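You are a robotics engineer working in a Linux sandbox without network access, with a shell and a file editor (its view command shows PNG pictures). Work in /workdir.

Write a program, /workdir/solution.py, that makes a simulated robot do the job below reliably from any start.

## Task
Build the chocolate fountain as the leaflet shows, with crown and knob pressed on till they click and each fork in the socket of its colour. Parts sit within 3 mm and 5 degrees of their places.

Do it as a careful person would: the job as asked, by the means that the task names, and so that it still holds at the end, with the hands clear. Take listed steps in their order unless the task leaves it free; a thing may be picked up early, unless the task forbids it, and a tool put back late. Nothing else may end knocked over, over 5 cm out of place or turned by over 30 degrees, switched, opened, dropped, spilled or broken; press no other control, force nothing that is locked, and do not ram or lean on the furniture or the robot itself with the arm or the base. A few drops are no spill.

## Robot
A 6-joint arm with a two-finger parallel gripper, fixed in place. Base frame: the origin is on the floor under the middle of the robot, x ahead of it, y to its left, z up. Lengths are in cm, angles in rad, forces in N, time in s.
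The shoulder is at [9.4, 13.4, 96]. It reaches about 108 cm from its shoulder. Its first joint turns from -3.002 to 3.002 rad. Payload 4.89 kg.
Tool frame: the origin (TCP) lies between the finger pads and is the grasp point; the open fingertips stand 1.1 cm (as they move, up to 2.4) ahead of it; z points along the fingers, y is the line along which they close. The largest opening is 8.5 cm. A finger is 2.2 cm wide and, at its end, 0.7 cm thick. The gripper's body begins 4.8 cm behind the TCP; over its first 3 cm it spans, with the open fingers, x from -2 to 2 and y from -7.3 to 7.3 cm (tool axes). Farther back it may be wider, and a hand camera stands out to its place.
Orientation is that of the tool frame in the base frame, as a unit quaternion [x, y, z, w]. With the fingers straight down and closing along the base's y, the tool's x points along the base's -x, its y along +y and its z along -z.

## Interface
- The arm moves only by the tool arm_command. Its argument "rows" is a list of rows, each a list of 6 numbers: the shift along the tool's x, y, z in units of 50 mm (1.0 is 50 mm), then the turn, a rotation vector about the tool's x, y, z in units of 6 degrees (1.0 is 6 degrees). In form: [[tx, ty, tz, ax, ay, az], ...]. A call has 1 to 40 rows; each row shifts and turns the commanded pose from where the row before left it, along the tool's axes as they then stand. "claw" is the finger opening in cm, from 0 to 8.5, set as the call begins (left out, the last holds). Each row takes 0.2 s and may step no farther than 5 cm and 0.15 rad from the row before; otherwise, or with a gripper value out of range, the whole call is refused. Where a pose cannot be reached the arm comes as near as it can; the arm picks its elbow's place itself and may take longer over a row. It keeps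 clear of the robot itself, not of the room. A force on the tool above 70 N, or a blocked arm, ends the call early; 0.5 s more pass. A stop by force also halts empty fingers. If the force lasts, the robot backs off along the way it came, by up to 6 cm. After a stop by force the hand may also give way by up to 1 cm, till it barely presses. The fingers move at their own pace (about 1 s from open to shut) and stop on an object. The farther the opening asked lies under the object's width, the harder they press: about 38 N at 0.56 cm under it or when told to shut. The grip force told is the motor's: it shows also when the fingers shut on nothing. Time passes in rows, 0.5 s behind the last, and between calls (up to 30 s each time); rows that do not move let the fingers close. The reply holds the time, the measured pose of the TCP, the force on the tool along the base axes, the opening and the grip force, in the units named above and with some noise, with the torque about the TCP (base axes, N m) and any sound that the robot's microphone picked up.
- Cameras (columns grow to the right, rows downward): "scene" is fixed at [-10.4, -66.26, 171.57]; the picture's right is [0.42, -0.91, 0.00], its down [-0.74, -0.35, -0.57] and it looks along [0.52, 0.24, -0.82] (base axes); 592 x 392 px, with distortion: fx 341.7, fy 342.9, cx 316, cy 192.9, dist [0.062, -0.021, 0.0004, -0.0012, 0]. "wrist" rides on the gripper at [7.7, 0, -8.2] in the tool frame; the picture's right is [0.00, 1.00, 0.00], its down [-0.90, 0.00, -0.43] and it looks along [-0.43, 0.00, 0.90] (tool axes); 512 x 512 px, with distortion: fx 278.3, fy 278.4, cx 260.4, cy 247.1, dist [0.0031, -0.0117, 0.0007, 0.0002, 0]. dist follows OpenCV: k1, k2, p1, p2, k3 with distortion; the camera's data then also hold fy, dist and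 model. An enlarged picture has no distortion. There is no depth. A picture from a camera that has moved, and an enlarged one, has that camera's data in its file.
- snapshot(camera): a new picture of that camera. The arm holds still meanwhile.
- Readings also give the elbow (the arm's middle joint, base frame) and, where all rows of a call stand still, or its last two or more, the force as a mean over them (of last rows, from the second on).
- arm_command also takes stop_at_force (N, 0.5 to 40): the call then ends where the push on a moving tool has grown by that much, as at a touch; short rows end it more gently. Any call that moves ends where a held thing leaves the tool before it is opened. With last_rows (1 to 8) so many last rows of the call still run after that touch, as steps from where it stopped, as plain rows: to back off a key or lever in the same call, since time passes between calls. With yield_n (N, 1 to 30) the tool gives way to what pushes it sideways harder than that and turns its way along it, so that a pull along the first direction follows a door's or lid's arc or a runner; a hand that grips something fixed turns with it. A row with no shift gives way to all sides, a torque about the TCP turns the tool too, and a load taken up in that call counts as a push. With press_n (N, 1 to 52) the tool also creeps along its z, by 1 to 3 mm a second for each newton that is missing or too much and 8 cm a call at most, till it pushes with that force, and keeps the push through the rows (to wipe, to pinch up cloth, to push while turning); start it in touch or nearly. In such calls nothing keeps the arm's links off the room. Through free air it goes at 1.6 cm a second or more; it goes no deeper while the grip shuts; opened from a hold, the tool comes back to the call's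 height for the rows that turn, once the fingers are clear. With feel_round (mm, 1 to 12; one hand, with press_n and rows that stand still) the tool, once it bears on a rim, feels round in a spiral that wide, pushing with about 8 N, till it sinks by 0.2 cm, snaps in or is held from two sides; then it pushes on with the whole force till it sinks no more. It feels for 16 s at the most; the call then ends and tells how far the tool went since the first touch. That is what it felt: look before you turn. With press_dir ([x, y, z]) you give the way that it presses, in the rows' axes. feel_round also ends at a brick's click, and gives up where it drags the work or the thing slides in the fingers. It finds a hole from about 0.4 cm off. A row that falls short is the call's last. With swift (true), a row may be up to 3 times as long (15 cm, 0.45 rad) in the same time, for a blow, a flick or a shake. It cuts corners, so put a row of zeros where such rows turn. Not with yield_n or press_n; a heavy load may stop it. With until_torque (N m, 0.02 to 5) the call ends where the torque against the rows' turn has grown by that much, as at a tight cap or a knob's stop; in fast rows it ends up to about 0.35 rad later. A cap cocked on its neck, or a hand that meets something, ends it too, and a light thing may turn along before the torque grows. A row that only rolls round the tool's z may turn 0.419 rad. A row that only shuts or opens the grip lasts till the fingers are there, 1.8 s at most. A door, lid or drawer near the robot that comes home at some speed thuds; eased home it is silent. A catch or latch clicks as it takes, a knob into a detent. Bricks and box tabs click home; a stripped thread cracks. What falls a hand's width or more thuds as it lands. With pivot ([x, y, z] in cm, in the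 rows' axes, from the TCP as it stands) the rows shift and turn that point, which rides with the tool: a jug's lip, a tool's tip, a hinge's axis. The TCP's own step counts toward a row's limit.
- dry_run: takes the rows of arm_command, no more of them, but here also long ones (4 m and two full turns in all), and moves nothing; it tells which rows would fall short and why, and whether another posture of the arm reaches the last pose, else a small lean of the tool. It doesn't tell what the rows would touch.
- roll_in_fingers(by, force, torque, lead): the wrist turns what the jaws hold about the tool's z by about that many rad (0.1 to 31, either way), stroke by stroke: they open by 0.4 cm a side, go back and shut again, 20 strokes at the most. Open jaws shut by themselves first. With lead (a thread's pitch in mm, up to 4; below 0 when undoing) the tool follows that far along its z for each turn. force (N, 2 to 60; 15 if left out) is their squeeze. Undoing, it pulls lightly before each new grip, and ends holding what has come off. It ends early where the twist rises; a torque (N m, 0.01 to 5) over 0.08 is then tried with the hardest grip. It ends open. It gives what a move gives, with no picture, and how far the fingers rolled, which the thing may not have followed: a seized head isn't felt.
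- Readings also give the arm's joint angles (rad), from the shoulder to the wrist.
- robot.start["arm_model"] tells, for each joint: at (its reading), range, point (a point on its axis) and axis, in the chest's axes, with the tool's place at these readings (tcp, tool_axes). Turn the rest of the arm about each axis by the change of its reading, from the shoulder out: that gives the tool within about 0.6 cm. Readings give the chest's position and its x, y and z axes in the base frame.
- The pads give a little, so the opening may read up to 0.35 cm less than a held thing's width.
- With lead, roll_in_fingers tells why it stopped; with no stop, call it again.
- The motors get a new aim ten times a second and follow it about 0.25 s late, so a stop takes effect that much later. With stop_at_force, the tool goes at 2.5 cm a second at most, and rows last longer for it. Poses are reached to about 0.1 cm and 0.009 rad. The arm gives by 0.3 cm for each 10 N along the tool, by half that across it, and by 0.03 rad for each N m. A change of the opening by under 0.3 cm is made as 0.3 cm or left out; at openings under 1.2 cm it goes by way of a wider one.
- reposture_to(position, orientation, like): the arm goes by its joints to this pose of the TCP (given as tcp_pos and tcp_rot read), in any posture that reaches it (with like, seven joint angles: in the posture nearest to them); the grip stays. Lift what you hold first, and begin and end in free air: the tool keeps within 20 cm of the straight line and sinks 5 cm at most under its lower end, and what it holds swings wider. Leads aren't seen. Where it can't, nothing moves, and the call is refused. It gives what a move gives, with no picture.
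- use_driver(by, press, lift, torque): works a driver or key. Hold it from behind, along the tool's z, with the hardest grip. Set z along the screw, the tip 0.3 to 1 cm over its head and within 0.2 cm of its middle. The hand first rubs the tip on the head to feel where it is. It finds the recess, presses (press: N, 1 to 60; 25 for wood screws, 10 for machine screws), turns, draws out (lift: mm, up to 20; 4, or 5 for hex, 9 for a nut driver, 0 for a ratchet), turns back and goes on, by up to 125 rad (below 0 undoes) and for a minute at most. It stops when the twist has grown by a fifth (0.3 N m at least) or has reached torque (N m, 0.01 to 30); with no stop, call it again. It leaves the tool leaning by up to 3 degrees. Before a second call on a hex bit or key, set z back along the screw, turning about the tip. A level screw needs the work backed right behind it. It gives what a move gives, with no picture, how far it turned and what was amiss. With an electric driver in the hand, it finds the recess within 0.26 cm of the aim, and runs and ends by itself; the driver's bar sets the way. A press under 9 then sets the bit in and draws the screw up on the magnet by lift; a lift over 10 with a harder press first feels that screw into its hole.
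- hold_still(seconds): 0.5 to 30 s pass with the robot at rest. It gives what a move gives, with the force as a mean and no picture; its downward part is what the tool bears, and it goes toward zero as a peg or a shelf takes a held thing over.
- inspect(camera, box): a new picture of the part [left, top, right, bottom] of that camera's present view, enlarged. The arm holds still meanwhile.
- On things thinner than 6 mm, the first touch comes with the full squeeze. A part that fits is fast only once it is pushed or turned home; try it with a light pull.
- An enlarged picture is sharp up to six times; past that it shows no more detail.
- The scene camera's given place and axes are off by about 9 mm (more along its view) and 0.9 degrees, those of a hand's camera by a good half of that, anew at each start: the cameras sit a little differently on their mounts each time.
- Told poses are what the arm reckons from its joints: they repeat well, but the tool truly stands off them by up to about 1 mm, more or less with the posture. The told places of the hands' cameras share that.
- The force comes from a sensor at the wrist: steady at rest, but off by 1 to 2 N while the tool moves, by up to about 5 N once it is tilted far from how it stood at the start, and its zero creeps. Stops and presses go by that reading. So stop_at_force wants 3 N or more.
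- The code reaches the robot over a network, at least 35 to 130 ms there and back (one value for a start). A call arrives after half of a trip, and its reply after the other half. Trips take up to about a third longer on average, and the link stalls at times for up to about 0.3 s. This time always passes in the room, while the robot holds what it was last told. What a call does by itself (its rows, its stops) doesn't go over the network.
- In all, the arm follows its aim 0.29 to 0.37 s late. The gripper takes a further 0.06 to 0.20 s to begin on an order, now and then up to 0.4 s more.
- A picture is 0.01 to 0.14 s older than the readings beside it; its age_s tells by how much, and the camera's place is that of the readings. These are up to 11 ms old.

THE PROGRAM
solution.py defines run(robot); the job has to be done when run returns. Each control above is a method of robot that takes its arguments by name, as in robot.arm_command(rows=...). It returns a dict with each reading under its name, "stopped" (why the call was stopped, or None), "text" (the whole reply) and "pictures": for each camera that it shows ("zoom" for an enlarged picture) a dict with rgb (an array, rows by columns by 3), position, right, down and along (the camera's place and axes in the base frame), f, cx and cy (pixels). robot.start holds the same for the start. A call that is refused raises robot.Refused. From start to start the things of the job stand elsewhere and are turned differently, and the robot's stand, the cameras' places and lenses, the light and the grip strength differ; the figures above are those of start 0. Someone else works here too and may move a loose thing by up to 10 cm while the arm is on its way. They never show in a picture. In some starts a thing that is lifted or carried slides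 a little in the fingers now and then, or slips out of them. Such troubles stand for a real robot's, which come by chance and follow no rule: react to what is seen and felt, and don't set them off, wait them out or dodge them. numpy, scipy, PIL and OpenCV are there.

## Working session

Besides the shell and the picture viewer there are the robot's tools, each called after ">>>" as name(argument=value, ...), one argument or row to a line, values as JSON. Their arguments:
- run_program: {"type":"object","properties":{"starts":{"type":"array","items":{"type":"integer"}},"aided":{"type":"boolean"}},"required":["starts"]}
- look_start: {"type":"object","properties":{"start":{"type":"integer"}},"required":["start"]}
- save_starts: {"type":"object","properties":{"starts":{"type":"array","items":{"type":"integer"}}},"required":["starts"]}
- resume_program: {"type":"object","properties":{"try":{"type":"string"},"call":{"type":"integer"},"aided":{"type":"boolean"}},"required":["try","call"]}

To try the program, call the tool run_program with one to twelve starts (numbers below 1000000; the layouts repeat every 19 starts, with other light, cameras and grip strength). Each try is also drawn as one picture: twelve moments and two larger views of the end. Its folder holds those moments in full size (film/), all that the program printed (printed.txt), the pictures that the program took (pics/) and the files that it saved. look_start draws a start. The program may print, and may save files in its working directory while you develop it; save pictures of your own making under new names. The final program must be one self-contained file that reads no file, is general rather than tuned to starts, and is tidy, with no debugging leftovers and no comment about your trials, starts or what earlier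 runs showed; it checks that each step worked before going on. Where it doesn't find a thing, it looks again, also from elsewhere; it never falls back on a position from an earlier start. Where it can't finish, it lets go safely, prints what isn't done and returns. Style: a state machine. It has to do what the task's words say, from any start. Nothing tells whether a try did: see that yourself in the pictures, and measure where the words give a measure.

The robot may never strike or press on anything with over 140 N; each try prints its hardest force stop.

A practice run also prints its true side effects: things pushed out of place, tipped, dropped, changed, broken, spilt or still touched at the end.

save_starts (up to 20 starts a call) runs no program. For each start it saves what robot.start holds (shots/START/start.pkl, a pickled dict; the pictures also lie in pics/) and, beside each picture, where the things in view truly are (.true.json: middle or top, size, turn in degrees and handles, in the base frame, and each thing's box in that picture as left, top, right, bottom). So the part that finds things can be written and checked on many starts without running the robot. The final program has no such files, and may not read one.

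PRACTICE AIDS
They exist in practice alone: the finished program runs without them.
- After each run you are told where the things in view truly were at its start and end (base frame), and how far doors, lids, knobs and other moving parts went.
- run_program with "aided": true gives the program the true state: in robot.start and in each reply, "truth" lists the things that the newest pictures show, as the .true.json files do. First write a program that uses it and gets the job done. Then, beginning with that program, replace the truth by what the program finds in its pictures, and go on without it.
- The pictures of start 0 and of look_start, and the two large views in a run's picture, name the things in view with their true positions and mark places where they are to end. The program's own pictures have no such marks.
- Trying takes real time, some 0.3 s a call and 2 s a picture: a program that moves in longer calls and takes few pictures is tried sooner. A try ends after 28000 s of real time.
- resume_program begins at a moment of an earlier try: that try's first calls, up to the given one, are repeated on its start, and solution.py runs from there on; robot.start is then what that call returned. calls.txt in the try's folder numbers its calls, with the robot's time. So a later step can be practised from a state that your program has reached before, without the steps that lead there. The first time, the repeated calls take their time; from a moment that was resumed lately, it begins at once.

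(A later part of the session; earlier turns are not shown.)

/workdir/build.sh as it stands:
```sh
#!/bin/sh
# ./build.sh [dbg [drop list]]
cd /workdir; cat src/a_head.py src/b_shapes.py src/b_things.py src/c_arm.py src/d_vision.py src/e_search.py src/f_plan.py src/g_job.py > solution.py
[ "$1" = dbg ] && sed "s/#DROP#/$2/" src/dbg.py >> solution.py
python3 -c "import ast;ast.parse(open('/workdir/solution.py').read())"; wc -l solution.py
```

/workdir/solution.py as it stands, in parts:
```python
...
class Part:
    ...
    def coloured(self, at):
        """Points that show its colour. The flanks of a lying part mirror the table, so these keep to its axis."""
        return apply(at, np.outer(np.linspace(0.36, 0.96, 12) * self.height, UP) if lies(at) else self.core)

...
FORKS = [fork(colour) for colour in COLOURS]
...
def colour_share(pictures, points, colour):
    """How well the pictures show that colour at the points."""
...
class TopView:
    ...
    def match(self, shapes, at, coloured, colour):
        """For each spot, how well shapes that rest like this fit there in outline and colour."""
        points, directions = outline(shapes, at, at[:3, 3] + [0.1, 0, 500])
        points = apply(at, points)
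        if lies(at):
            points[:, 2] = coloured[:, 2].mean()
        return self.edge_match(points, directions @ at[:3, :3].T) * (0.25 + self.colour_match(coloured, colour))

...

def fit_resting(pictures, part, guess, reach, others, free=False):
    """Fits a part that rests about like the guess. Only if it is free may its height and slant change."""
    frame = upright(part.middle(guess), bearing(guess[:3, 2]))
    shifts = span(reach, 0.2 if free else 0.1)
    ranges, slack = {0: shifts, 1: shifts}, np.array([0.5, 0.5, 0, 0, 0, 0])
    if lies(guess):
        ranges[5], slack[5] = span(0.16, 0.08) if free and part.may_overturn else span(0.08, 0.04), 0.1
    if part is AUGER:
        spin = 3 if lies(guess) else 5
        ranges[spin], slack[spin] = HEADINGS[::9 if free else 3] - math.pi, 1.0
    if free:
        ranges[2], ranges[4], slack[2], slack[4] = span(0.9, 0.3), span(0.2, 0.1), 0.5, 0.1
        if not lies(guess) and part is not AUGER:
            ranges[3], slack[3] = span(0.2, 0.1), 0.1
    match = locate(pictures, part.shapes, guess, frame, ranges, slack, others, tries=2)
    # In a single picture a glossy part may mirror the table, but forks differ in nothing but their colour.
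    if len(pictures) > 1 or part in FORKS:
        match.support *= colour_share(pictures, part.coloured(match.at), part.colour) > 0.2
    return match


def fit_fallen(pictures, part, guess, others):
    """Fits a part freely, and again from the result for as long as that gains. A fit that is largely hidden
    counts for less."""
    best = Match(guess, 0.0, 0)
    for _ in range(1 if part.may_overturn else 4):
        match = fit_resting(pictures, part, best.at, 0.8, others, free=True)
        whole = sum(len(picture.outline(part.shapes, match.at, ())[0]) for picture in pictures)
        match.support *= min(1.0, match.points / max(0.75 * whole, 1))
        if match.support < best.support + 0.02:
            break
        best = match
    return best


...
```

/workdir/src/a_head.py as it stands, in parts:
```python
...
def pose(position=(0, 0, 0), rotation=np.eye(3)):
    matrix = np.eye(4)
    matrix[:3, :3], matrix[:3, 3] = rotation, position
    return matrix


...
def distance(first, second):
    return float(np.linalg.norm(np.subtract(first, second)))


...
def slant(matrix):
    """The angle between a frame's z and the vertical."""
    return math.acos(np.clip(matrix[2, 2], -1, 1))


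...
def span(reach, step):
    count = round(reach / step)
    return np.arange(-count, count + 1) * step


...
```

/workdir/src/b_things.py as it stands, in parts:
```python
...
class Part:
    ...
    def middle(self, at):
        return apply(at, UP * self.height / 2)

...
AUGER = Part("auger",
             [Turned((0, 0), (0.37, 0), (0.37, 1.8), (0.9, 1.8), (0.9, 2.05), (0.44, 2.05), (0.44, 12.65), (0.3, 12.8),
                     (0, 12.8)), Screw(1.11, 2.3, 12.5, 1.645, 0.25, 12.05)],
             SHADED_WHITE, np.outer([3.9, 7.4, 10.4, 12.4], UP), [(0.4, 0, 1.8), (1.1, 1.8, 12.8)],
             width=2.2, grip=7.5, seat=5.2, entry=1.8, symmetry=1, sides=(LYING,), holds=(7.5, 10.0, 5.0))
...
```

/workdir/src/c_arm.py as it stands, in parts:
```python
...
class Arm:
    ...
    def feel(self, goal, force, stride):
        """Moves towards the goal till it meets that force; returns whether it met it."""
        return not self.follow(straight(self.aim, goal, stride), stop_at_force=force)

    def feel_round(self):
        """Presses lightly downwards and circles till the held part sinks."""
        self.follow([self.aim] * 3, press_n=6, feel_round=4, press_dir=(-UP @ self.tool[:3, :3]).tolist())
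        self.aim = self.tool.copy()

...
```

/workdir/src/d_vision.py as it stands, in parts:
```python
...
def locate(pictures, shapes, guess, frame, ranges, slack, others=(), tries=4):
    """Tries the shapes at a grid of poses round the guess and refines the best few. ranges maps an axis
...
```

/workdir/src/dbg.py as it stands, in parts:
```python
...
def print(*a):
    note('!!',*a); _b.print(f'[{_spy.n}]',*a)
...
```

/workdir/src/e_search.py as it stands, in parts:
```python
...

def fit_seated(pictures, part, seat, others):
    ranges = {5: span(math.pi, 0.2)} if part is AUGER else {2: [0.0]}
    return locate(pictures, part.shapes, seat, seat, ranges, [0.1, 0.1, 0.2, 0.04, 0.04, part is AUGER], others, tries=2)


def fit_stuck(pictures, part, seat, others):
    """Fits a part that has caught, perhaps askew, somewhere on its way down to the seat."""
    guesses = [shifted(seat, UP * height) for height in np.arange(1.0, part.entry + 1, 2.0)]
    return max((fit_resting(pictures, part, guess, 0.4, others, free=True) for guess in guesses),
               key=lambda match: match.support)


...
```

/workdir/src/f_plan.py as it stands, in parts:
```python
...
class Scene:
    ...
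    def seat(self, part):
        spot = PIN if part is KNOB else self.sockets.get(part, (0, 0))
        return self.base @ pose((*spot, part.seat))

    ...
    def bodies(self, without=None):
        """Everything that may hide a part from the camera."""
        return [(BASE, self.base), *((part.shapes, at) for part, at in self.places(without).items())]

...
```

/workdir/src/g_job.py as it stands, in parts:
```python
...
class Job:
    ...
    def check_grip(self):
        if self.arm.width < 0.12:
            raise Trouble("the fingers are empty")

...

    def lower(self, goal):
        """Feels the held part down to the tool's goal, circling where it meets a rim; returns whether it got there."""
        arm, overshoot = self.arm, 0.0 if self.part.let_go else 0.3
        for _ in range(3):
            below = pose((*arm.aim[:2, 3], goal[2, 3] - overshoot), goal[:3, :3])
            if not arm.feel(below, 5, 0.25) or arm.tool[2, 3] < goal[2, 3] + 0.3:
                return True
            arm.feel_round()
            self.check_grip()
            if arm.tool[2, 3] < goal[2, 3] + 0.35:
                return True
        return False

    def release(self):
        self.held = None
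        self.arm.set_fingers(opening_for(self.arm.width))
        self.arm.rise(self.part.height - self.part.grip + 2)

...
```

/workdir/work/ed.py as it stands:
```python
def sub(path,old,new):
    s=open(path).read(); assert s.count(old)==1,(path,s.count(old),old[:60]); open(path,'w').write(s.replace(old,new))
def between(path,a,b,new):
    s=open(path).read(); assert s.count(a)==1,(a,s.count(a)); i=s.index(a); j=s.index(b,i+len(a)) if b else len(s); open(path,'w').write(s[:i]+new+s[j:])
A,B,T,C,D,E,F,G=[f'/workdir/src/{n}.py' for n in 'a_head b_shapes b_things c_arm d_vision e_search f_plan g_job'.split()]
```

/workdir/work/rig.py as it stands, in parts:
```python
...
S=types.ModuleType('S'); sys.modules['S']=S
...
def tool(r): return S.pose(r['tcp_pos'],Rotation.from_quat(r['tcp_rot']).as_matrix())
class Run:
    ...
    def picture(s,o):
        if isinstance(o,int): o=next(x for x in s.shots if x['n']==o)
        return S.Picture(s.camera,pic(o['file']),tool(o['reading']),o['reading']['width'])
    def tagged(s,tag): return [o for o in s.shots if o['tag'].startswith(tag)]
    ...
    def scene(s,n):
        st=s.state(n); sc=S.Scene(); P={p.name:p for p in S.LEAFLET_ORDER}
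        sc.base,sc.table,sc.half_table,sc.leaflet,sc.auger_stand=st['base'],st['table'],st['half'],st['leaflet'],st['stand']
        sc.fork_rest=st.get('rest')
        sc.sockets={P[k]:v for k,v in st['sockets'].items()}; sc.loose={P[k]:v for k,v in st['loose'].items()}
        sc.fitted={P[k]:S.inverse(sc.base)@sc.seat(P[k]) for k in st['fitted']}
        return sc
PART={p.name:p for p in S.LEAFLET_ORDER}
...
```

>>> run_program(
  starts=[72,81,82,83,84,85,86,87,88,90],
  aided=true,
)

```text
start 72: the program ran to its end; ended at 736 s after 433 calls; force stops 0; side effects: none; picture: runs/026_start72/film.png
truly, at the start (base frame, cm): fountain base middle [47.5, -44.9, 77.5], turned -2.0 degrees; fountain basin middle [73.2, -32.4, 75.7], turned -134.0 degrees; auger middle [29.0, -62.9, 81.0], turned -136.0 degrees; fountain column middle [18.2, -58.0, 81.1], turned 127.0 degrees; large tier middle [36.9, -74.6, 75.2], turned 147.0 degrees; medium tier middle [88.6, -23.8, 75.2], turned 146.0 degrees; small tier middle [98.7, -32.3, 75.2], turned 21.0 degrees; green dipping fork middle [63.5, -15.3, 76.0], turned -119.0 degrees; red dipping fork middle [61.5, -18.8, 76.0], turned -119.0 degrees; blue dipping fork middle [59.6, -22.2, 76.0], turned -119.0 degrees; yellow dipping fork middle [57.6, -25.8, 76.0], turned -119.0 degrees; fountain crown middle [71.5, -10.6, 75.1], turned -148.0 degrees; speed knob middle [91.9, -12.7, 74.9], turned 86.0 degrees; fork rest middle [60.7, -20.7, 74.9], turned -119.0 degrees; auger stand middle [29.0, -62.9, 75.2], turned -136.0 degrees
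truly, at the end (base frame, cm): fountain base middle [47.5, -44.9, 77.5], turned -2.0 degrees; fountain basin middle [47.7, -42.2, 80.2], turned -157.0 degrees; auger middle [47.6, -42.3, 85.6], turned -11.0 degrees; fountain column middle [47.7, -42.3, 85.9], turned -1.0 degrees; large tier middle [47.7, -42.3, 83.8], turned 168.0 degrees; medium tier middle [47.6, -42.3, 87.0], turned 118.0 degrees; small tier middle [47.7, -42.3, 90.0], turned -11.0 degrees; green dipping fork middle [52.4, -52.5, 81.7], turned 175.0 degrees; red dipping fork middle [38.5, -48.3, 81.7], turned 124.0 degrees; blue dipping fork middle [56.2, -49.0, 81.7], turned -77.0 degrees; yellow dipping fork middle [42.0, -52.0, 81.7], turned 171.0 degrees; fountain crown middle [47.7, -42.3, 93.3], turned 150.0 degrees; speed knob middle [47.2, -52.7, 76.9], turned 63.0 degrees
[138] column, carry: it slipped out of the fingers
[226] medium tier, carry: it slipped out of the fingers
[433] The fountain is built.

start 81: the program ran to its end; ended at 548 s after 345 calls; force stops 0; side effects: none; picture: runs/026_start81/film.png
truly, at the start (base frame, cm): fountain base middle [47.4, -39.4, 77.5], turned 122.0 degrees; fountain basin middle [70.8, -30.3, 75.7], turned 42.0 degrees; fountain column middle [18.7, -45.1, 81.1], turned 77.0 degrees; large tier middle [36.8, -66.7, 75.2], turned 5.0 degrees; medium tier middle [93.3, -19.0, 75.2], turned -35.0 degrees; small tier middle [68.3, -0.3, 75.2], turned -38.0 degrees; green dipping fork middle [63.1, -10.5, 76.0], turned -135.0 degrees; red dipping fork middle [60.2, -13.3, 76.0], turned -135.0 degrees; blue dipping fork middle [57.3, -16.1, 76.0], turned -135.0 degrees; yellow dipping fork middle [54.4, -19.0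, 76.0], turned -135.0 degrees; fountain crown middle [79.5, -6.9, 75.1], turned -180.0 degrees; speed knob middle [102.0, -11.8, 74.9], turned -155.0 degrees; fork rest middle [58.9, -14.9, 74.9], turned -135.0 degrees; auger stand middle [28.8, -54.5, 75.2], turned -154.0 degrees
truly, at the end (base frame, cm): fountain base middle [47.4, -39.4, 77.5], turned 122.0 degrees; fountain basin middle [45.2, -40.9, 80.2], turned 14.0 degrees; auger middle [45.1, -40.9, 85.6], turned 116.0 degrees; fountain column middle [45.2, -40.9, 85.9], turned 122.0 degrees; large tier middle [45.2, -41.0, 83.8], turned 30.0 degrees; medium tier middle [45.2, -40.9, 87.0], turned -74.0 degrees; small tier middle [45.2, -41.0, 90.0], turned -86.0 degrees; green dipping fork middle [50.9, -31.1, 81.7], turned -61.0 degrees; red dipping fork middle [55.2, -45.0, 81.7], turned -172.0 degrees; blue dipping fork middle [45.9, -30.0, 81.7], turned -23.0 degrees; yellow dipping fork middle [56.4, -40.0, 81.7], turned -114.0 degrees; fountain crown middle [45.2, -40.9, 93.3], turned 143.0 degrees; speed knob middle [54.0, -35.3, 76.9], turned -160.0 degrees
[345] The fountain is built.

start 82: the program ran to its end; ended at 602 s after 349 calls; force stops 0; side effects: none; picture: runs/026_start82/film.png
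truly, at the start (base frame, cm): fountain base middle [28.6, -53.4, 77.5], turned -48.0 degrees; fountain basin middle [58.2, -43.1, 75.7], turned -132.0 degrees; auger middle [12.7, -63.0, 81.0], turned -151.0 degrees; fountain column middle [44.9, -63.4, 81.1], turned 140.0 degrees; large tier middle [36.5, -78.9, 75.2], turned -29.0 degrees; medium tier middle [64.3, -15.0, 75.2], turned 57.0 degrees; small tier middle [79.6, -5.9, 75.2], turned 9.0 degrees; green dipping fork middle [49.0, -28.5, 76.0], turned -135.0 degrees; red dipping fork middle [46.2, -31.3, 76.0], turned -135.0 degrees; blue dipping fork middle [43.4, -34.2, 76.0], turned -135.0 degrees; yellow dipping fork middle [40.5, -37.1, 76.0], turned -135.0 degrees; fountain crown middle [66.1, -27.5, 75.1], turned 54.0 degrees; speed knob middle [51.4, -18.2, 74.9], turned 71.0 degrees; fork rest middle [44.9, -32.9, 74.9], turned -135.0 degrees
truly, at the end (base frame, cm): fountain base middle [28.6, -53.4, 77.5], turned -48.0 degrees; fountain basin middle [30.7, -51.5, 80.2], turned -158.0 degrees; auger middle [30.7, -51.6, 85.6], turned -49.0 degrees; fountain column middle [30.7, -51.6, 85.9], turned 73.0 degrees; large tier middle [30.7, -51.7, 83.8], turned -26.0 degrees; medium tier middle [30.7, -51.7, 87.0], turned 10.0 degrees; small tier middle [30.6, -51.7, 90.0], turned -59.0 degrees; green dipping fork middle [26.7, -62.2, 81.7], turned 158.0 degrees; red dipping fork middle [20.0, -49.3, 81.7], turned -22.0 degrees; blue dipping fork middle [31.7, -62.4, 81.7], turned 160.0 degrees; yellow dipping fork middle [19.7, -54.5, 81.7], turned 157.0 degrees; fountain crown middle [30.7, -51.6, 93.3], turned 15.0 degrees; speed knob middle [22.8, -58.6, 76.9], turned 23.0 degrees;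 fork rest middle [44.9, -33.0, 74.9], turned -134.0 degrees
[349] The fountain is built.

start 83: the program ran to its end; ended at 773 s after 437 calls; force stops 0; side effects: none; picture: runs/026_start83/film.png
truly, at the start (base frame, cm): fountain base middle [38.7, -40.1, 77.5], turned -164.0 degrees; fountain basin middle [73.5, -24.1, 75.7], turned 138.0 degrees; auger middle [17.4, -58.1, 81.0], turned -138.0 degrees; fountain column middle [10.6, -67.6, 81.1], turned 24.0 degrees; large tier middle [28.8, -68.2, 75.2], turned 115.0 degrees; medium tier middle [90.2, -15.0, 75.2], turned 159.0 degrees; small tier middle [62.2, 1.2, 75.2], turned 44.0 degrees; green dipping fork middle [60.8, -14.5, 76.0], turned -140.0 degrees; red dipping fork middle [57.8, -17.1, 76.0], turned -140.0 degrees; blue dipping fork middle [54.8, -19.7, 76.0], turned -140.0 degrees; yellow dipping fork middle [51.6, -22.4, 76.0], turned -140.0 degrees; fountain crown middle [75.6, 4.7, 75.1], turned -35.0 degrees; speed knob middle [93.5, -2.9, 74.9], turned -173.0 degrees; auger stand middle [17.4, -58.1, 75.2], turned -138.0 degrees; leaflet middle [60.5, -55.9, 87.3], turned -137.0 degrees; fork rest middle [56.4, -18.6, 74.9], turned -140.0 degrees
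truly, at the end (base frame, cm): fountain base middle [38.7, -40.1, 77.5], turned -164.0 degrees; fountain basin middle [39.5, -42.7, 80.2], turned 95.0 degrees; auger middle [39.4, -42.7, 85.6], turned -167.0 degrees; fountain column middle [39.4, -42.7, 85.9], turned -49.0 degrees; large tier middle [39.4, -42.7, 83.8], turned 130.0 degrees; medium tier middle [39.4, -42.8, 87.0], turned 116.0 degrees; small tier middle [39.4, -42.7, 90.0], turned -7.0 degrees; green dipping fork middle [31.8, -34.5, 81.7], turned -28.0 degrees; red dipping fork middle [46.2, -34.2, 81.7], turned -58.0 degrees; blue dipping fork middle [29.2, -39.0, 81.7], turned 90.0 degrees; yellow dipping fork middle [41.7, -31.6, 81.7], turned -51.0 degrees; fountain crown middle [39.4, -42.7, 93.3], turned -94.0 degrees; speed knob middle [36.6, -32.6, 76.9], turned 171.0 degrees; leaflet middle [60.5, -55.9, 87.3], turned -137.0 degrees
[191] medium tier, carry: it slipped out of the fingers
[306] blue fork, carry: it slipped out of the fingers
[437] The fountain is built.

start 84: the program ran to its end; ended at 642 s after 382 calls; force stops 0; side effects: none; picture: runs/026_start84/film.png
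truly, at the start (base frame, cm): fountain base middle [39.1, -47.6, 77.5], turned -135.0 degrees; fountain basin middle [61.7, -40.6, 75.7], turned 44.0 degrees; auger middle [21.0, -54.5, 81.0], turned -154.0 degrees; fountain column middle [49.0, -58.8, 81.1], turned 128.0 degrees; large tier middle [30.7, -70.8, 75.2], turned -61.0 degrees; medium tier middle [80.9, -29.6, 75.2], turned 153.0 degrees; small tier middle [80.5, -12.1, 75.2], turned 153.0 degrees; green dipping fork middle [53.3, -17.4, 76.0], turned -135.0 degrees; red dipping fork middle [50.5, -20.2, 76.0], turned -135.0 degrees; blue dipping fork middle [47.7, -23.1, 76.0], turned -135.0 degrees; yellow dipping fork middle [44.8, -26.0, 76.0], turned -135.0 degrees; fountain crown middle [64.9, 0.4, 75.1], turned 41.0 degrees; speed knob middle [30.3, -31.5, 74.9], turned 37.0 degrees; fork rest middle [49.2, -21.8, 74.9], turned -135.0 degrees
truly, at the end (base frame, cm): fountain base middle [39.1, -47.6, 77.5], turned -135.0 degrees; fountain basin middle [41.0, -49.5, 80.2], turned 29.0 degrees; auger middle [41.0, -49.5, 85.6], turned -143.0 degrees; fountain column middle [41.0, -49.5, 85.9], turned 105.0 degrees; large tier middle [40.9, -49.5, 83.8], turned -45.0 degrees; medium tier middle [41.0, -49.5, 87.0], turned 116.0 degrees; small tier middle [41.0, -49.5, 90.0], turned 108.0 degrees; green dipping fork middle [30.2, -46.2, 81.7], turned 79.0 degrees; red dipping fork middle [42.6, -38.8, 81.7], turned -72.0 degrees; blue dipping fork middle [30.2, -51.3, 81.7], turned 151.0 degrees; yellow dipping fork middle [37.6, -38.7, 81.7], turned -61.0 degrees; fountain crown middle [41.0, -49.5, 93.3], turned 6.0 degrees; speed knob middle [33.6, -42.1, 76.9], turned 9.0 degrees;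 fork rest middle [49.2, -21.9, 74.9], turned -135.0 degrees
[221] crown, carry: it slipped out of the fingers
[382] The fountain is built.

start 85: the program ran to its end; ended at 836 s after 407 calls; force stops 0; side effects: none; picture: runs/026_start85/film.png
truly, at the start (base frame, cm): fountain base middle [43.4, -51.1, 77.5], turned -138.0 degrees; fountain basin middle [70.0, -35.8, 75.7], turned -140.0 degrees; auger middle [25.8, -64.7, 81.0], turned -133.0 degrees; fountain column middle [17.4, -75.7, 81.1], turned -134.0 degrees; large tier middle [38.1, -75.3, 75.2], turned -138.0 degrees; medium tier middle [92.1, -30.3, 75.2], turned -56.0 degrees; small tier middle [84.3, -19.0, 75.2], turned 15.0 degrees; green dipping fork middle [57.6, -18.4, 76.0], turned -108.0 degrees; red dipping fork middle [56.4, -22.2, 76.0], turned -108.0 degrees; blue dipping fork middle [55.2, -26.0, 76.0], turned -108.0 degrees; yellow dipping fork middle [53.9, -29.9, 76.0], turned -108.0 degrees; fountain crown middle [76.0, -3.5, 75.1], turned -179.0 degrees; speed knob middle [73.1, -12.7, 74.9], turned -168.0 degrees; fork rest middle [56.0, -24.2, 74.9], turned -108.0 degrees
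truly, at the end (base frame, cm): fountain base middle [43.4, -51.1, 77.5], turned -138.0 degrees; fountain basin middle [45.3, -53.0, 80.2], turned -166.0 degrees; auger middle [45.2, -53.1, 85.6], turned -145.0 degrees; fountain column middle [45.2, -53.1, 85.9], turned -128.0 degrees; large tier middle [45.2, -53.1, 83.8], turned -128.0 degrees; medium tier middle [45.3, -53.2, 87.0], turned -94.0 degrees; small tier middle [45.3, -53.1, 90.0], turned -33.0 degrees; green dipping fork middle [34.6, -49.2, 81.7], turned 60.0 degrees; red dipping fork middle [47.4, -42.4, 81.7], turned -31.0 degrees; blue dipping fork middle [34.5, -54.3, 81.7], turned 138.0 degrees; yellow dipping fork middle [42.4, -42.2, 81.7], turned 4.0 degrees; fountain crown middle [45.2, -53.1, 93.3], turned 123.0 degrees; speed knob middle [38.2, -45.4, 76.9], turned 115.0 degrees; fork rest middle [55.9, -24.3, 74.9], turned -108.0 degrees
[278] blue fork, fit: it does not go down onto its seat
[344] yellow fork, verify: it is not seen on its seat
[381] red fork, fit: it does not go down onto its seat
[407] The fountain is built.

start 86: the program ran to its end; ended at 566 s after 352 calls; force stops 0; side effects: none; picture: runs/026_start86/film.png
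truly, at the start (base frame, cm): fountain base middle [56.4, -48.2, 77.5], turned -129.0 degrees; fountain basin middle [79.5, -35.2, 75.7], turned -137.0 degrees; auger middle [30.1, -47.8, 81.0], turned -138.0 degrees; fountain column middle [44.7, -30.7, 81.1], turned 13.0 degrees; large tier middle [45.5, -68.6, 75.2], turned 145.0 degrees; medium tier middle [91.3, -20.5, 75.2], turned -59.0 degrees; small tier middle [107.7, -15.8, 75.2], turned 64.0 degrees; green dipping fork middle [69.9, -19.6, 76.0], turned -165.0 degrees; red dipping fork middle [66.0, -20.7, 76.0], turned -165.0 degrees; blue dipping fork middle [62.2, -21.7, 76.0], turned -165.0 degrees; yellow dipping fork middle [58.2, -22.7, 76.0], turned -165.0 degrees; fountain crown middle [86.2, 1.0, 75.1], turned -118.0 degrees; speed knob middle [79.8, -13.5, 74.9], turned 40.0 degrees; fork rest middle [64.1, -21.4, 74.9], turned -165.0 degrees
truly, at the end (base frame, cm): fountain base middle [56.4, -48.2, 77.5], turned -129.0 degrees; fountain basin middle [58.5, -49.9, 80.2], turned -157.0 degrees; auger middle [58.4, -50.0, 85.6], turned -135.0 degrees; fountain column middle [58.5, -50.0, 85.9], turned -129.0 degrees; large tier middle [58.5, -50.0, 83.8], turned 162.0 degrees; medium tier middle [58.5, -49.9, 87.0], turned -89.0 degrees; small tier middle [58.4, -50.0, 90.0], turned 24.0 degrees; green dipping fork middle [47.4, -47.6, 81.7], turned 46.0 degrees; red dipping fork middle [59.1, -39.0, 81.7], turned -22.0 degrees; blue dipping fork middle [47.8, -52.7, 81.7], turned 136.0 degrees; yellow dipping fork middle [54.0, -39.5, 81.7], turned 45.0 degrees; fountain crown middle [58.5, -50.0, 93.3], turned -157.0 degrees; speed knob middle [50.3, -43.3, 76.9], turned -29.0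 degrees; auger stand middle [30.1, -47.8, 75.2], turned -138.0 degrees
[352] The fountain is built.

start 87: the program ran to its end; ended at 602 s after 344 calls; force stops 0; side effects: none; picture: runs/026_start87/film.png
truly, at the start (base frame, cm): fountain base middle [46.9, -65.1, 77.5], turned -23.0 degrees; fountain basin middle [66.1, -49.4, 75.7], turned -131.0 degrees; auger middle [21.5, -59.2, 81.0], turned -121.0 degrees; fountain column middle [30.7, -53.1, 81.1], turned -144.0 degrees; large tier middle [33.7, -86.0, 75.2], turned 135.0 degrees; medium tier middle [79.6, -40.8, 75.2], turned -131.0 degrees; small tier middle [94.5, -38.6, 75.2], turned -64.0 degrees; green dipping fork middle [48.3, -31.7, 76.0], turned -133.0 degrees; red dipping fork middle [45.6, -34.6, 76.0], turned -133.0 degrees; blue dipping fork middle [42.9, -37.6, 76.0], turned -133.0 degrees; yellow dipping fork middle [40.0, -40.6, 76.0], turned -133.0 degrees; fountain crown middle [87.0, -25.6, 75.1], turned 143.0 degrees; speed knob middle [73.4, -16.9, 74.9], turned 103.0 degrees; fork rest middle [44.3, -36.3, 74.9], turned -133.0 degrees
truly, at the end (base frame, cm): fountain base middle [46.9, -65.1, 77.5], turned -23.0 degrees; fountain basin middle [48.0, -62.6, 80.2], turned -153.0 degrees; auger middle [47.9, -62.6, 85.6], turned -28.0 degrees; fountain column middle [48.0, -62.6, 85.9], turned -143.0 degrees; large tier middle [48.0, -62.6, 83.8], turned 150.0 degrees; medium tier middle [48.0, -62.6, 87.0], turned -154.0 degrees; small tier middle [48.0, -62.6, 90.0], turned -95.0 degrees; green dipping fork middle [48.8, -73.9, 81.7], turned 121.0 degrees; red dipping fork middle [37.4, -65.1, 81.7], turned 91.0 degrees; blue dipping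 fork middle [53.5, -72.0, 81.7], turned 123.0 degrees; yellow dipping fork middle [39.3, -69.8, 81.7], turned 121.0 degrees; fountain crown middle [48.0, -62.6, 93.3], turned 110.0 degrees; speed knob middle [43.8, -72.3, 76.9], turned 70.0 degrees; fork rest middle [44.3, -36.3, 74.9], turned -133.0 degrees
[344] The fountain is built.

start 88: the program ran to its end; ended at 580 s after 350 calls; force stops 0; side effects: none; picture: runs/026_start88/film.png
truly, at the start (base frame, cm): fountain base middle [48.5, -43.5, 77.5], turned 134.0 degrees; fountain basin middle [69.5, -54.6, 75.7], turned -127.0 degrees; auger middle [55.2, -59.7, 81.0], turned -126.0 degrees; fountain column middle [28.9, -67.0, 81.1], turned -39.0 degrees; large tier middle [37.0, -76.2, 75.2], turned 59.0 degrees; medium tier middle [89.7, -38.9, 75.2], turned 94.0 degrees; small tier middle [92.5, -17.1, 75.2], turned -146.0 degrees; green dipping fork middle [77.2, -19.0, 76.0], turned -144.0 degrees; red dipping fork middle [73.9, -21.4, 76.0], turned -144.0 degrees; blue dipping fork middle [70.7, -23.7, 76.0], turned -144.0 degrees; yellow dipping fork middle [67.3, -26.1, 76.0], turned -144.0 degrees; fountain crown middle [100.7, -8.8, 75.1], turned 67.0 degrees; speed knob middle [78.2, -30.7, 74.9], turned 153.0 degrees
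truly, at the end (base frame, cm): fountain base middle [48.5, -43.5, 77.5], turned 134.0 degrees; fountain basin middle [46.7, -45.3, 80.2], turned -135.0 degrees; auger middle [46.5, -45.4, 85.6], turned 129.0 degrees; fountain column middle [46.6, -45.4, 85.9], turned 13.0 degrees; large tier middle [46.6, -45.4, 83.8], turned 73.0 degrees; medium tier middle [46.6, -45.5, 87.0], turned 56.0 degrees; small tier middle [46.6, -45.4, 90.0], turned 169.0 degrees; green dipping fork middle [50.1, -34.6, 81.7], turned -50.0 degrees; red dipping fork middle [57.3, -47.1, 81.7], turned -79.0 degrees; blue dipping fork middle [45.0, -34.5, 81.7], turned -9.0 degrees; yellow dipping fork middle [57.4, -42.1, 81.7], turned -101.0 degrees; fountain crown middle [46.6, -45.4, 93.3], turned 12.0 degrees; speed knob middle [54.1, -38.0, 76.9], turned 97.0 degrees
[350] The fountain is built.

start 90: the program ran to its end; ended at 563 s after 348 calls; force stops 0; side effects: none; picture: runs/026_start90/film.png
truly, at the start (base frame, cm): fountain base middle [41.3, -39.4, 77.5], turned -127.0 degrees; fountain basin middle [69.3, -32.1, 75.7], turned -146.0 degrees; auger middle [18.5, -44.1, 81.0], turned -167.0 degrees; fountain column middle [13.8, -55.7, 81.1], turned 73.0 degrees; large tier middle [33.6, -64.7, 75.2], turned 60.0 degrees; medium tier middle [77.6, -15.7, 75.2], turned 47.0 degrees; small tier middle [70.7, 3.8, 75.2], turned -153.0 degrees; green dipping fork middle [61.0, -17.6, 76.0], turned -156.0 degrees; red dipping fork middle [57.3, -19.3, 76.0], turned -156.0 degrees; blue dipping fork middle [53.7, -20.9, 76.0], turned -156.0 degrees; yellow dipping fork middle [49.9, -22.7, 76.0], turned -156.0 degrees; fountain crown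 middle [68.1, -6.7, 75.1], turned -128.0 degrees; speed knob middle [92.5, -18.7, 74.9], turned -76.0 degrees; fork rest middle [55.5, -20.3, 74.9], turned -156.0 degrees; leaflet middle [77.7, -54.2, 87.3], turned -136.0 degrees
truly, at the end (base frame, cm): fountain base middle [41.3, -39.4, 77.5], turned -127.0 degrees; fountain basin middle [43.5, -41.0, 80.2], turned -172.0 degrees; auger middle [43.5, -41.0, 85.6], turned -132.0 degrees; fountain column middle [43.5, -41.0, 85.9], turned 112.0 degrees; large tier middle [43.4, -41.0, 83.8], turned 83.0 degrees; medium tier middle [43.5, -41.1, 87.0], turned 9.0 degrees; small tier middle [43.5, -41.0, 90.0], turned 160.0 degrees; green dipping fork middle [32.4, -39.1, 81.7], turned -12.0 degrees; red dipping fork middle [43.7, -30.0, 81.7], turned -21.0 degrees; blue dipping fork middle [33.1, -44.1, 81.7], turned 150.0 degrees; yellow dipping fork middle [38.7, -30.9, 81.7], turned -33.0 degrees; fountain crown middle [43.5, -41.0, 93.3], turned -165.0 degrees; speed knob middle [35.1, -34.7, 76.9], turned -144.0 degrees
[348] The fountain is built.
```

```bash
cd /workdir && grep -n "table\|  base" runs/026_start85/log.txt | head; sed -n '/CHOOSE CROWN/,$p' runs/026_start85/log.txt | grep -v "CHOOSE\|GRASP\|APPROACH\|CARRY\| off " | cut -c1-160 | head -90
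```

```text
3:[19 22s]    base 0.51 716
4:[19 22s]    base 0.84 934
5:[19 22s]    base 0.86 917
6:[19 22s]    base 0.26 889
7:[19 22s]    base 0.29 906
8:[19 22s]    base 0.32 934
9:[19 22s]    table [60.0, -51.25] [34.83000183105469, 65.94000244140625] [76.3, -63.35, 87.29] base [45.11, -53.61] 132.68
10:[31 43s]    base 0.92 916
11:[31 43s]    base 0.9 913
12:[31 43s]    base 0.9 908
[253 420s]    plan True 29.19 tilt 34 roll [-0.51, 0.54] spin -90
[256 427s]    look blue fork 0.96 122 [55.11, -26.15, 76.0] 90.0 err [-0.09, -0.15, 0.0] tilt 90
[257 427s]    plan True 29.19 tilt 34 roll [-0.52, 0.54] spin -90
[260 432s]    look blue fork 0.98 116 [55.03, -26.14, 76.0] 90.0 err [-0.17, -0.14, 0.0] tilt 90
[267 448s] ALIGN BLUE FORK cpu 41
[269 448s]    held blue fork 0.77 93 [34.25, -54.31, 88.7] 0.1 err [-0.05, 0.19, 0.5] tilt 0
[269 448s]      moved [-0.15, 0.05, 0.3]
[272 451s] FIT BLUE FORK cpu 42
[273 455s]     stop stopped in row 19: the force on the tool changed by as much  [33.38, -55.46, 84.48] [-0.8, 0.0, 1.9] 1.27 
[275 474s]     stop stopped in row 3: the force on the tool changed by as much a [33.13, -55.71, 84.5] [-2.8, -0.4, 1.8] 1.27 
[277 492s]     stop stopped in row 3: the force on the tool changed by as much a [32.73, -55.68, 84.46] [-0.2, -1.5, 1.8] 1.27 
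[278 510s]    lowered False [-0.54, -0.04, 0.36] 1.27
[278 510s] !! blue fork, fit: it does not go down onto its seat
[278 510s] RECOVER BLUE FORK cpu 42
[281 515s] ALIGN BLUE FORK cpu 42
[283 515s]    held blue fork 0.88 91 [34.36, -54.31, 87.95] 0.2 err [0.06, 0.29, 0.15] tilt 0
[283 515s]      moved [0.04, 0.09, -0.33]
[286 518s] FIT BLUE FORK cpu 42
[287 520s]     stop stopped in row 6: the force on the tool changed by as much a [33.33, -55.57, 87.88] [-0.9, 1.4, 0.5] 1.27 
[288 544s]    lowered True [0.37, 0.4, 0.14] 1.27
[290 548s] VERIFY BLUE FORK cpu 42
[292 550s]    seated blue fork 0.84 99 [34.46, -54.19, 81.61] 2.0 err [-0.04, 0.11, -0.09] tilt 0
[293 550s]    plan True 17.67 tilt 34 roll [-0.33, 2.45] spin -170
[296 560s]    look green fork 0.94 122 [57.55, -18.56, 76.0] 90.0 err [-0.05, -0.16, 0.0] tilt 90
[297 560s]    plan True 19.19 tilt 34 roll [-0.35, 2.45] spin -170
[300 565s]    look green fork 0.97 116 [57.52, -18.58, 76.0] 90.0 err [-0.08, -0.18, 0.0] tilt 90
[305 579s] ALIGN GREEN FORK cpu 44
[307 579s]    held green fork 0.81 91 [34.66, -49.11, 88.63] 0.4 err [0.16, 0.09, 0.33] tilt 0
[307 579s]      moved [0.08, 0.16, 0.24]
[310 582s] FIT GREEN FORK cpu 45
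[311 586s]     stop stopped in row 19: the force on the tool changed by as much  [33.49, -48.35, 84.44] [1.3, 2.3, 1.5] 1.27 
[313 605s]     stop stopped in row 3: the force on the tool changed by as much a [33.4, -48.43, 84.41] [2.1, 4.4, 3.2] 1.27 
[315 623s]     stop stopped in row 3: the force on the tool changed by as much a [33.47, -48.33, 84.42] [2.5, 2.1, 1.2] 1.27 
[316 640s]    lowered True [-0.17, 0.17, 0.34] 1.27
[318 644s] VERIFY GREEN FORK cpu 45
[320 646s]    seated green fork 0.9 96 [34.9, -49.23, 81.76] 1.0 err [0.3, -0.03, 0.06] tilt 1
[321 646s]    plan True 1.54 tilt 34 roll [2.55, 0.24] spin 150
[324 652s]    look yellow fork 0.97 132 [54.03, -29.96, 76.0] 90.0 err [0.13, 0.04, 0.0] tilt 90
[325 652s]    plan True 1.54 tilt 34 roll [2.56, 0.24] spin 150
[328 656s]    look yellow fork 0.97 132 [54.08, -29.96, 76.0] 90.0 err [0.18, 0.04, 0.0] tilt 90
[333 669s] ALIGN YELLOW FORK cpu 47
[335 669s]    held yellow fork 0.84 107 [42.45, -42.32, 88.33] 0.5 err [-0.15, -0.22, 0.03] tilt 1
[335 669s]      moved [-0.19, -0.07, -0.0]
[338 672s] FIT YELLOW FORK cpu 47
[339 674s]     stop stopped in row 6: the force on the tool changed by as much a [42.37, -40.52, 87.9] [2.0, 2.3, 2.9] 1.27 
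[340 682s]     stop stopped in row 3: it sank and bears again, or is held from t [42.16, -40.66, 84.28] [2.1, 1.8, 2.0] 1.27 
[340 682s]    lowered True [-0.24, -0.1, -0.02] 1.27
[342 685s] VERIFY YELLOW FORK cpu 47
[344 687s]    seated yellow fork 0.49 93 [42.61, -42.32, 81.68] 0.7 err [0.21, -0.12, -0.02] tilt 0
[344 687s] !! yellow fork, verify: it is not seen on its seat
[344 687s] RECOVER YELLOW FORK cpu 47
[347 692s] SEARCH YELLOW FORK cpu 47
[357 704s]    search yellow fork 0.36 300 [37.97, -43.87, 76.0] 90.0 err [-4.43, -1.67, -5.7] tilt 0
[357 704s]    search fallen yellow fork 0.0 0 
[357 704s]    search fallen yellow fork 0.47 358 [43.09, -41.77, 76.08] 86.9 err [0.69, 0.43, -5.62] tilt 0
[357 704s]    search fallen yellow fork 0.0 0 
[357 704s]    seated yellow fork 0.9 290 [42.35, -42.23, 81.78] 1.5 err [-0.05, -0.03, 0.08] tilt 0
[357 704s]    stuck yellow fork 0.88 291 [42.18, -42.15, 81.81] 2.2 err [-0.22, 0.05, 0.11] tilt 0
[358 704s]    plan True 1.75 tilt 34 roll [-0.42, -1.57] spin 100
[361 719s]    look red fork 0.97 122 [56.35, -22.37, 76.0] 90.0 err [-0.05, -0.17, 0.0] tilt 90
[362 719s]    plan True 1.78 tilt 34 roll [-0.43, -1.57] spin 100
[365 723s]    look red fork 0.97 116 [56.27, -22.37, 76.0] 90.0 err [-0.13, -0.17, 0.0] tilt 90
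[370 735s] ALIGN RED FORK cpu 55
[372 735s]    held red fork 0.76 91 [47.81, -42.59, 88.53] 0.3 err [0.01, -0.19, 0.53] tilt 0
[372 735s]      moved [0.15, -0.06, 0.24]
[375 738s] FIT RED FORK cpu 55
[376 742s]     stop stopped in row 19: the force on the tool changed by as much  [48.34, -41.35, 84.53] [0.8, 1.0, 1.6] 1.27 
[378 761s]     stop stopped in row 3: the force on the tool changed by as much a [48.4, -41.34, 84.52] [0.4, 1.4, 2.4] 1.27 
[380 779s]     stop stopped in row 3: the force on the tool changed by as much a [48.29, -41.16, 84.5] [1.1, 0.4, 2.2] 1.27 
[381 796s]    lowered False [-0.09, -0.13, 0.43] 1.27
[381 796s] !! red fork, fit: it does not go down onto its seat
[381 796s] RECOVER RED FORK cpu 55
[384 802s] ALIGN RED FORK cpu 55
[386 802s]    held red fork 0.91 90 [47.4, -42.84, 87.95] 0.6 err [0.0, -0.34, 0.15] tilt 1
[386 802s]      moved [-0.04, -0.11, -0.25]
[389 805s] FIT RED FORK cpu 56
[390 810s]     stop stopped in row 19: the force on the tool changed by as much  [48.36, -41.24, 84.44] [1.3, 0.7, 2.3] 1.27 
[390 810s]    lowered True [-0.03, -0.09, 0.16] 1.27
[392 813s] VERIFY RED FORK cpu 56
[394 814s]    seated red fork 1.0 94 [47.41, -42.72, 81.71] 0.5 err [0.01, -0.32, 0.01] tilt 0
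[394 814s] INSPECT RED FORK cpu 56
[404 829s]    seated knob 0.88 222 [38.19, -45.55, 76.99] 2.0 err [-0.01, -0.15, 0.09] tilt 0
[404 829s]    seated basin 0.85 585 [45.33, -53.18, 80.2] 0.5 err [0.03, -0.18, 0.0] tilt 0
[404 829s]    seated large tier 0.74 224 [45.2, -53.16, 83.94] 2.7 err [0.0, -0.06, 0.14] tilt 0
[404 829s]    seated medium tier 0.7 231 [45.22, -53.26, 87.03] 1.4 err [-0.08, -0.06, 0.03] tilt 1
[404 829s]    seated small tier 0.75 384 [45.2, -53.11, 90.12] 0.5 err [-0.1, -0.01, 0.12] tilt 0
[404 829s]    seated crown 0.89 719 [45.15, -53.16, 93.33] 0.2 err [-0.05, -0.06, 0.03] tilt 0
[404 829s]    seated blue fork 0.91 286 [34.58, -54.43, 81.8] 0.8 err [0.08, -0.13, 0.1] tilt 0
[404 829s]    seated green fork 0.88 286 [34.7, -49.4, 81.73] 1.0 err [0.1, -0.2, 0.03] tilt 2
[404 829s]    seated yellow fork 0.89 286 [42.38, -42.39, 81.78] 0.8 err [-0.02, -0.19, 0.08] tilt 0
```

```bash
cd /workdir && python3 - <<'E'
import sys; sys.path.insert(0,'work')
from ed import *
between(G,'    def lower(self','    def release(','''    def lower(self, goal):
        """Feels the held part down to the tool's goal, circling where it meets a rim; returns whether it got there."""
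        arm, overshoot = self.arm, 0.0 if self.part.let_go else 0.3
        near_enough = goal[2, 3] + np.clip(self.part.entry / 4, 0.32, 0.7)
        for _ in range(3):
            below = pose((*arm.aim[:2, 3], goal[2, 3] - overshoot), goal[:3, :3])
            if not arm.feel(below, 5, 0.25) or arm.tool[2, 3] < near_enough:
                return True
            arm.feel_round()
            self.check_grip()
            if arm.tool[2, 3] < near_enough:
                return True
        return False

''')
between(E,'def fit_seated(','def fit_stuck(','''def fit_seated(pictures, part, seat, others):
    ranges = {0: span(0.16, 0.08), 1: span(0.16, 0.08), 5: span(math.pi * (part is AUGER), 0.2)}
    slack = [0.1, 0.1, 0.2, 0.04, 0.04, part is AUGER]
    return locate(pictures, part.shapes, seat, seat, ranges, slack, others, tries=2)


''')
E
cat > work/t1.py <<'E'
import sys; sys.path.insert(0,'work')
from rig import *
import collections
D=collections.defaultdict(list)
for run in sorted(glob.glob('runs/026_*')+glob.glob('runs/025_*')):
    R=Run(run)
    for o in R.tagged('verify'):
        name=o['tag'][7:]; part=PART[name]; sc=R.scene(o['n']-1); p=R.picture(o)
        m=S.fit_seated([p],part,sc.seat(part),sc.bodies(part)); off=S.distance(part.middle(m.at),part.middle(sc.seat(part)))
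        D[name].append((m.support,off,S.slant(m.at)))
        if m.support<0.65 or off>0.33 or S.slant(m.at)>0.06: print(run,o['n'],name,np.round(D[name][-1],2))
for k,v in D.items(): v=np.array(v); print(k,len(v),np.round([v[:,0].min(),np.median(v[:,0]),v[:,1].max(),np.median(v[:,1]),v[:,2].max()],2))
E
python3 work/t1.py
```

```text
runs/025_start70 185 medium tier [0.8  0.41 0.  ]
runs/025_start74 402 green fork [0.49 0.26 0.01]
runs/025_start75 305 blue fork [0.65 0.23 0.03]
runs/025_start77 159 large tier [0.8  0.36 0.02]
runs/026_start85 292 blue fork [0.96 0.36 0.02]
runs/026_start85 344 yellow fork [0.92 0.35 0.01]
knob 20 [0.91 0.97 0.19 0.11 0.02]
basin 20 [0.9  0.95 0.19 0.07 0.01]
auger 20 [0.84 0.88 0.13 0.09 0.01]
column 19 [0.72 0.86 0.19 0.13 0.02]
large tier 19 [0.72 0.82 0.36 0.23 0.04]
medium tier 19 [0.74 0.81 0.41 0.19 0.02]
small tier 19 [0.74 0.84 0.17 0.12 0.02]
crown 19 [0.92 0.97 0.17 0.06 0.01]
blue fork 19 [0.65 0.97 0.36 0.07 0.03]
green fork 20 [0.49 0.98 0.26 0.07 0.01]
yellow fork 19 [0.92 0.98 0.35 0.06 0.02]
red fork 19 [0.91 0.99 0.17 0.07 0.01]
```

```bash
cd /workdir && python3 - <<'E'
import sys; sys.path.insert(0,'work')
from ed import *
sub(E,'''def fit_resting(pictures''','''def colour_checked(match, pictures, part):
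    """Rejects a match of the wrong colour. In a single picture a glossy part may mirror the table, so there
    only forks are checked: they differ in nothing else."""
    if len(pictures) > 1 or part in FORKS:
        match.support *= colour_share(pictures, part.coloured(match.at), part.colour) > 0.2
    return match


def fit_resting(pictures''')
between(E,'    match = locate(pictures, part.shapes, guess, frame, ranges, slack, others, tries=2)\n','def fit_fallen(','''    return colour_checked(locate(pictures, part.shapes, guess, frame, ranges, slack, others, tries=2), pictures, part)


''')
sub(E,'''    return locate(pictures, part.shapes, seat, seat, ranges, slack, others, tries=2)
''','''    match = locate(pictures, part.shapes, seat, seat, ranges, slack, others, tries=2)
    return colour_checked(match, pictures, part) if part in FORKS else match
''')
E
cat > work/t1.py <<'E'
import sys; sys.path.insert(0,'work')
from rig import *
D=[]
for run in sorted(glob.glob('runs/026_*')+glob.glob('runs/025_*')):
    R=Run(run)
    for o in R.tagged('verify'):
        name=o['tag'][7:]; part=PART[name]
        if part not in S.FORKS: continue
        sc=R.scene(o['n']-1); p=R.picture(o)
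        c=S.colour_share([p],part.coloured(sc.seat(part)),part.colour); D.append(c)
        if c<0.45: print(run,o['n'],name,round(c,2))
    ps=[R.picture(o) for o in R.tagged('inspect')]
    if ps:
        sc=R.scene(10**6); print(run,np.round([S.colour_share(ps,f.coloured(sc.seat(f)),f.colour) for f in S.FORKS],2))
print(np.percentile(D,[5,50,95]))
E
python3 work/t1.py; ./build.sh; awk 'length>120{print FILENAME":"FNR": "length}' src/[a-g]_*.py; python3 -m pyflakes solution.py; python3 -m pylint --version
```

```text
runs/025_start70 296 blue fork 0.34
runs/025_start70 320 green fork 0.26
runs/025_start70 343 yellow fork 0.28
runs/025_start70 366 red fork 0.45
runs/025_start70 [0.5  0.51 0.75 0.44]
runs/025_start73 276 blue fork 0.34
runs/025_start73 301 green fork 0.32
runs/025_start73 348 red fork 0.4
runs/025_start73 [0.6  0.68 0.55 0.6 ]
runs/025_start74 402 green fork 0.37
runs/025_start74 [0.79 0.59 0.65 0.71]
runs/025_start75 [0.8  0.62 0.57 0.54]
runs/025_start76 333 blue fork 0.36
runs/025_start76 356 green fork 0.37
runs/025_start76 [0.62 0.63 0.47 0.5 ]
runs/025_start77 286 green fork 0.28
runs/025_start77 [0.64 0.63 0.54 0.57]
runs/025_start78 262 blue fork 0.41
runs/025_start78 [0.57 0.74 0.72 0.61]
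runs/025_start79 269 blue fork 0.41
runs/025_start79 456 red fork 0.38
runs/025_start79 [0.68 0.6  0.41 0.46]
runs/025_start80 415 yellow fork 0.25
runs/025_start80 641 red fork 0.35
runs/025_start80 [0.59 0.6  0.55 0.47]
runs/026_start72 350 blue fork 0.39
runs/026_start72 [0.65 0.66 0.75 0.58]
runs/026_start81 309 yellow fork 0.32
runs/026_start81 [0.69 0.62 0.6  0.72]
runs/026_start82 [0.49 0.72 0.64 0.67]
runs/026_start83 [0.69 0.67 0.69 0.77]
runs/026_start84 [0.73 0.64 0.57 0.73]
runs/026_start85 [0.83 0.75 0.75 0.7 ]
runs/026_start86 [0.71 0.6  0.63 0.6 ]
runs/026_start87 [0.57 0.68 0.59 0.47]
runs/026_start88 314 yellow fork 0.32
runs/026_start88 337 red fork 0.39
runs/026_start88 [0.67 0.57 0.62 0.6 ]
runs/026_start90 [0.81 0.7  0.66 0.54]
[0.30927756 0.56310908 0.85654753]
1788 solution.py
src/b_things.py:125: 124
src/b_things.py:136: 121
src/b_things.py:142: 123
src/e_search.py:74: 121
src/e_search.py:88: 123
src/e_search.py:160: 122
src/e_search.py:240: 124
src/e_search.py:260: 123
src/f_plan.py:76: 122
src/g_job.py:325: 127
python3.13: No module named pyflakes
python3.13: No module named pylint
```

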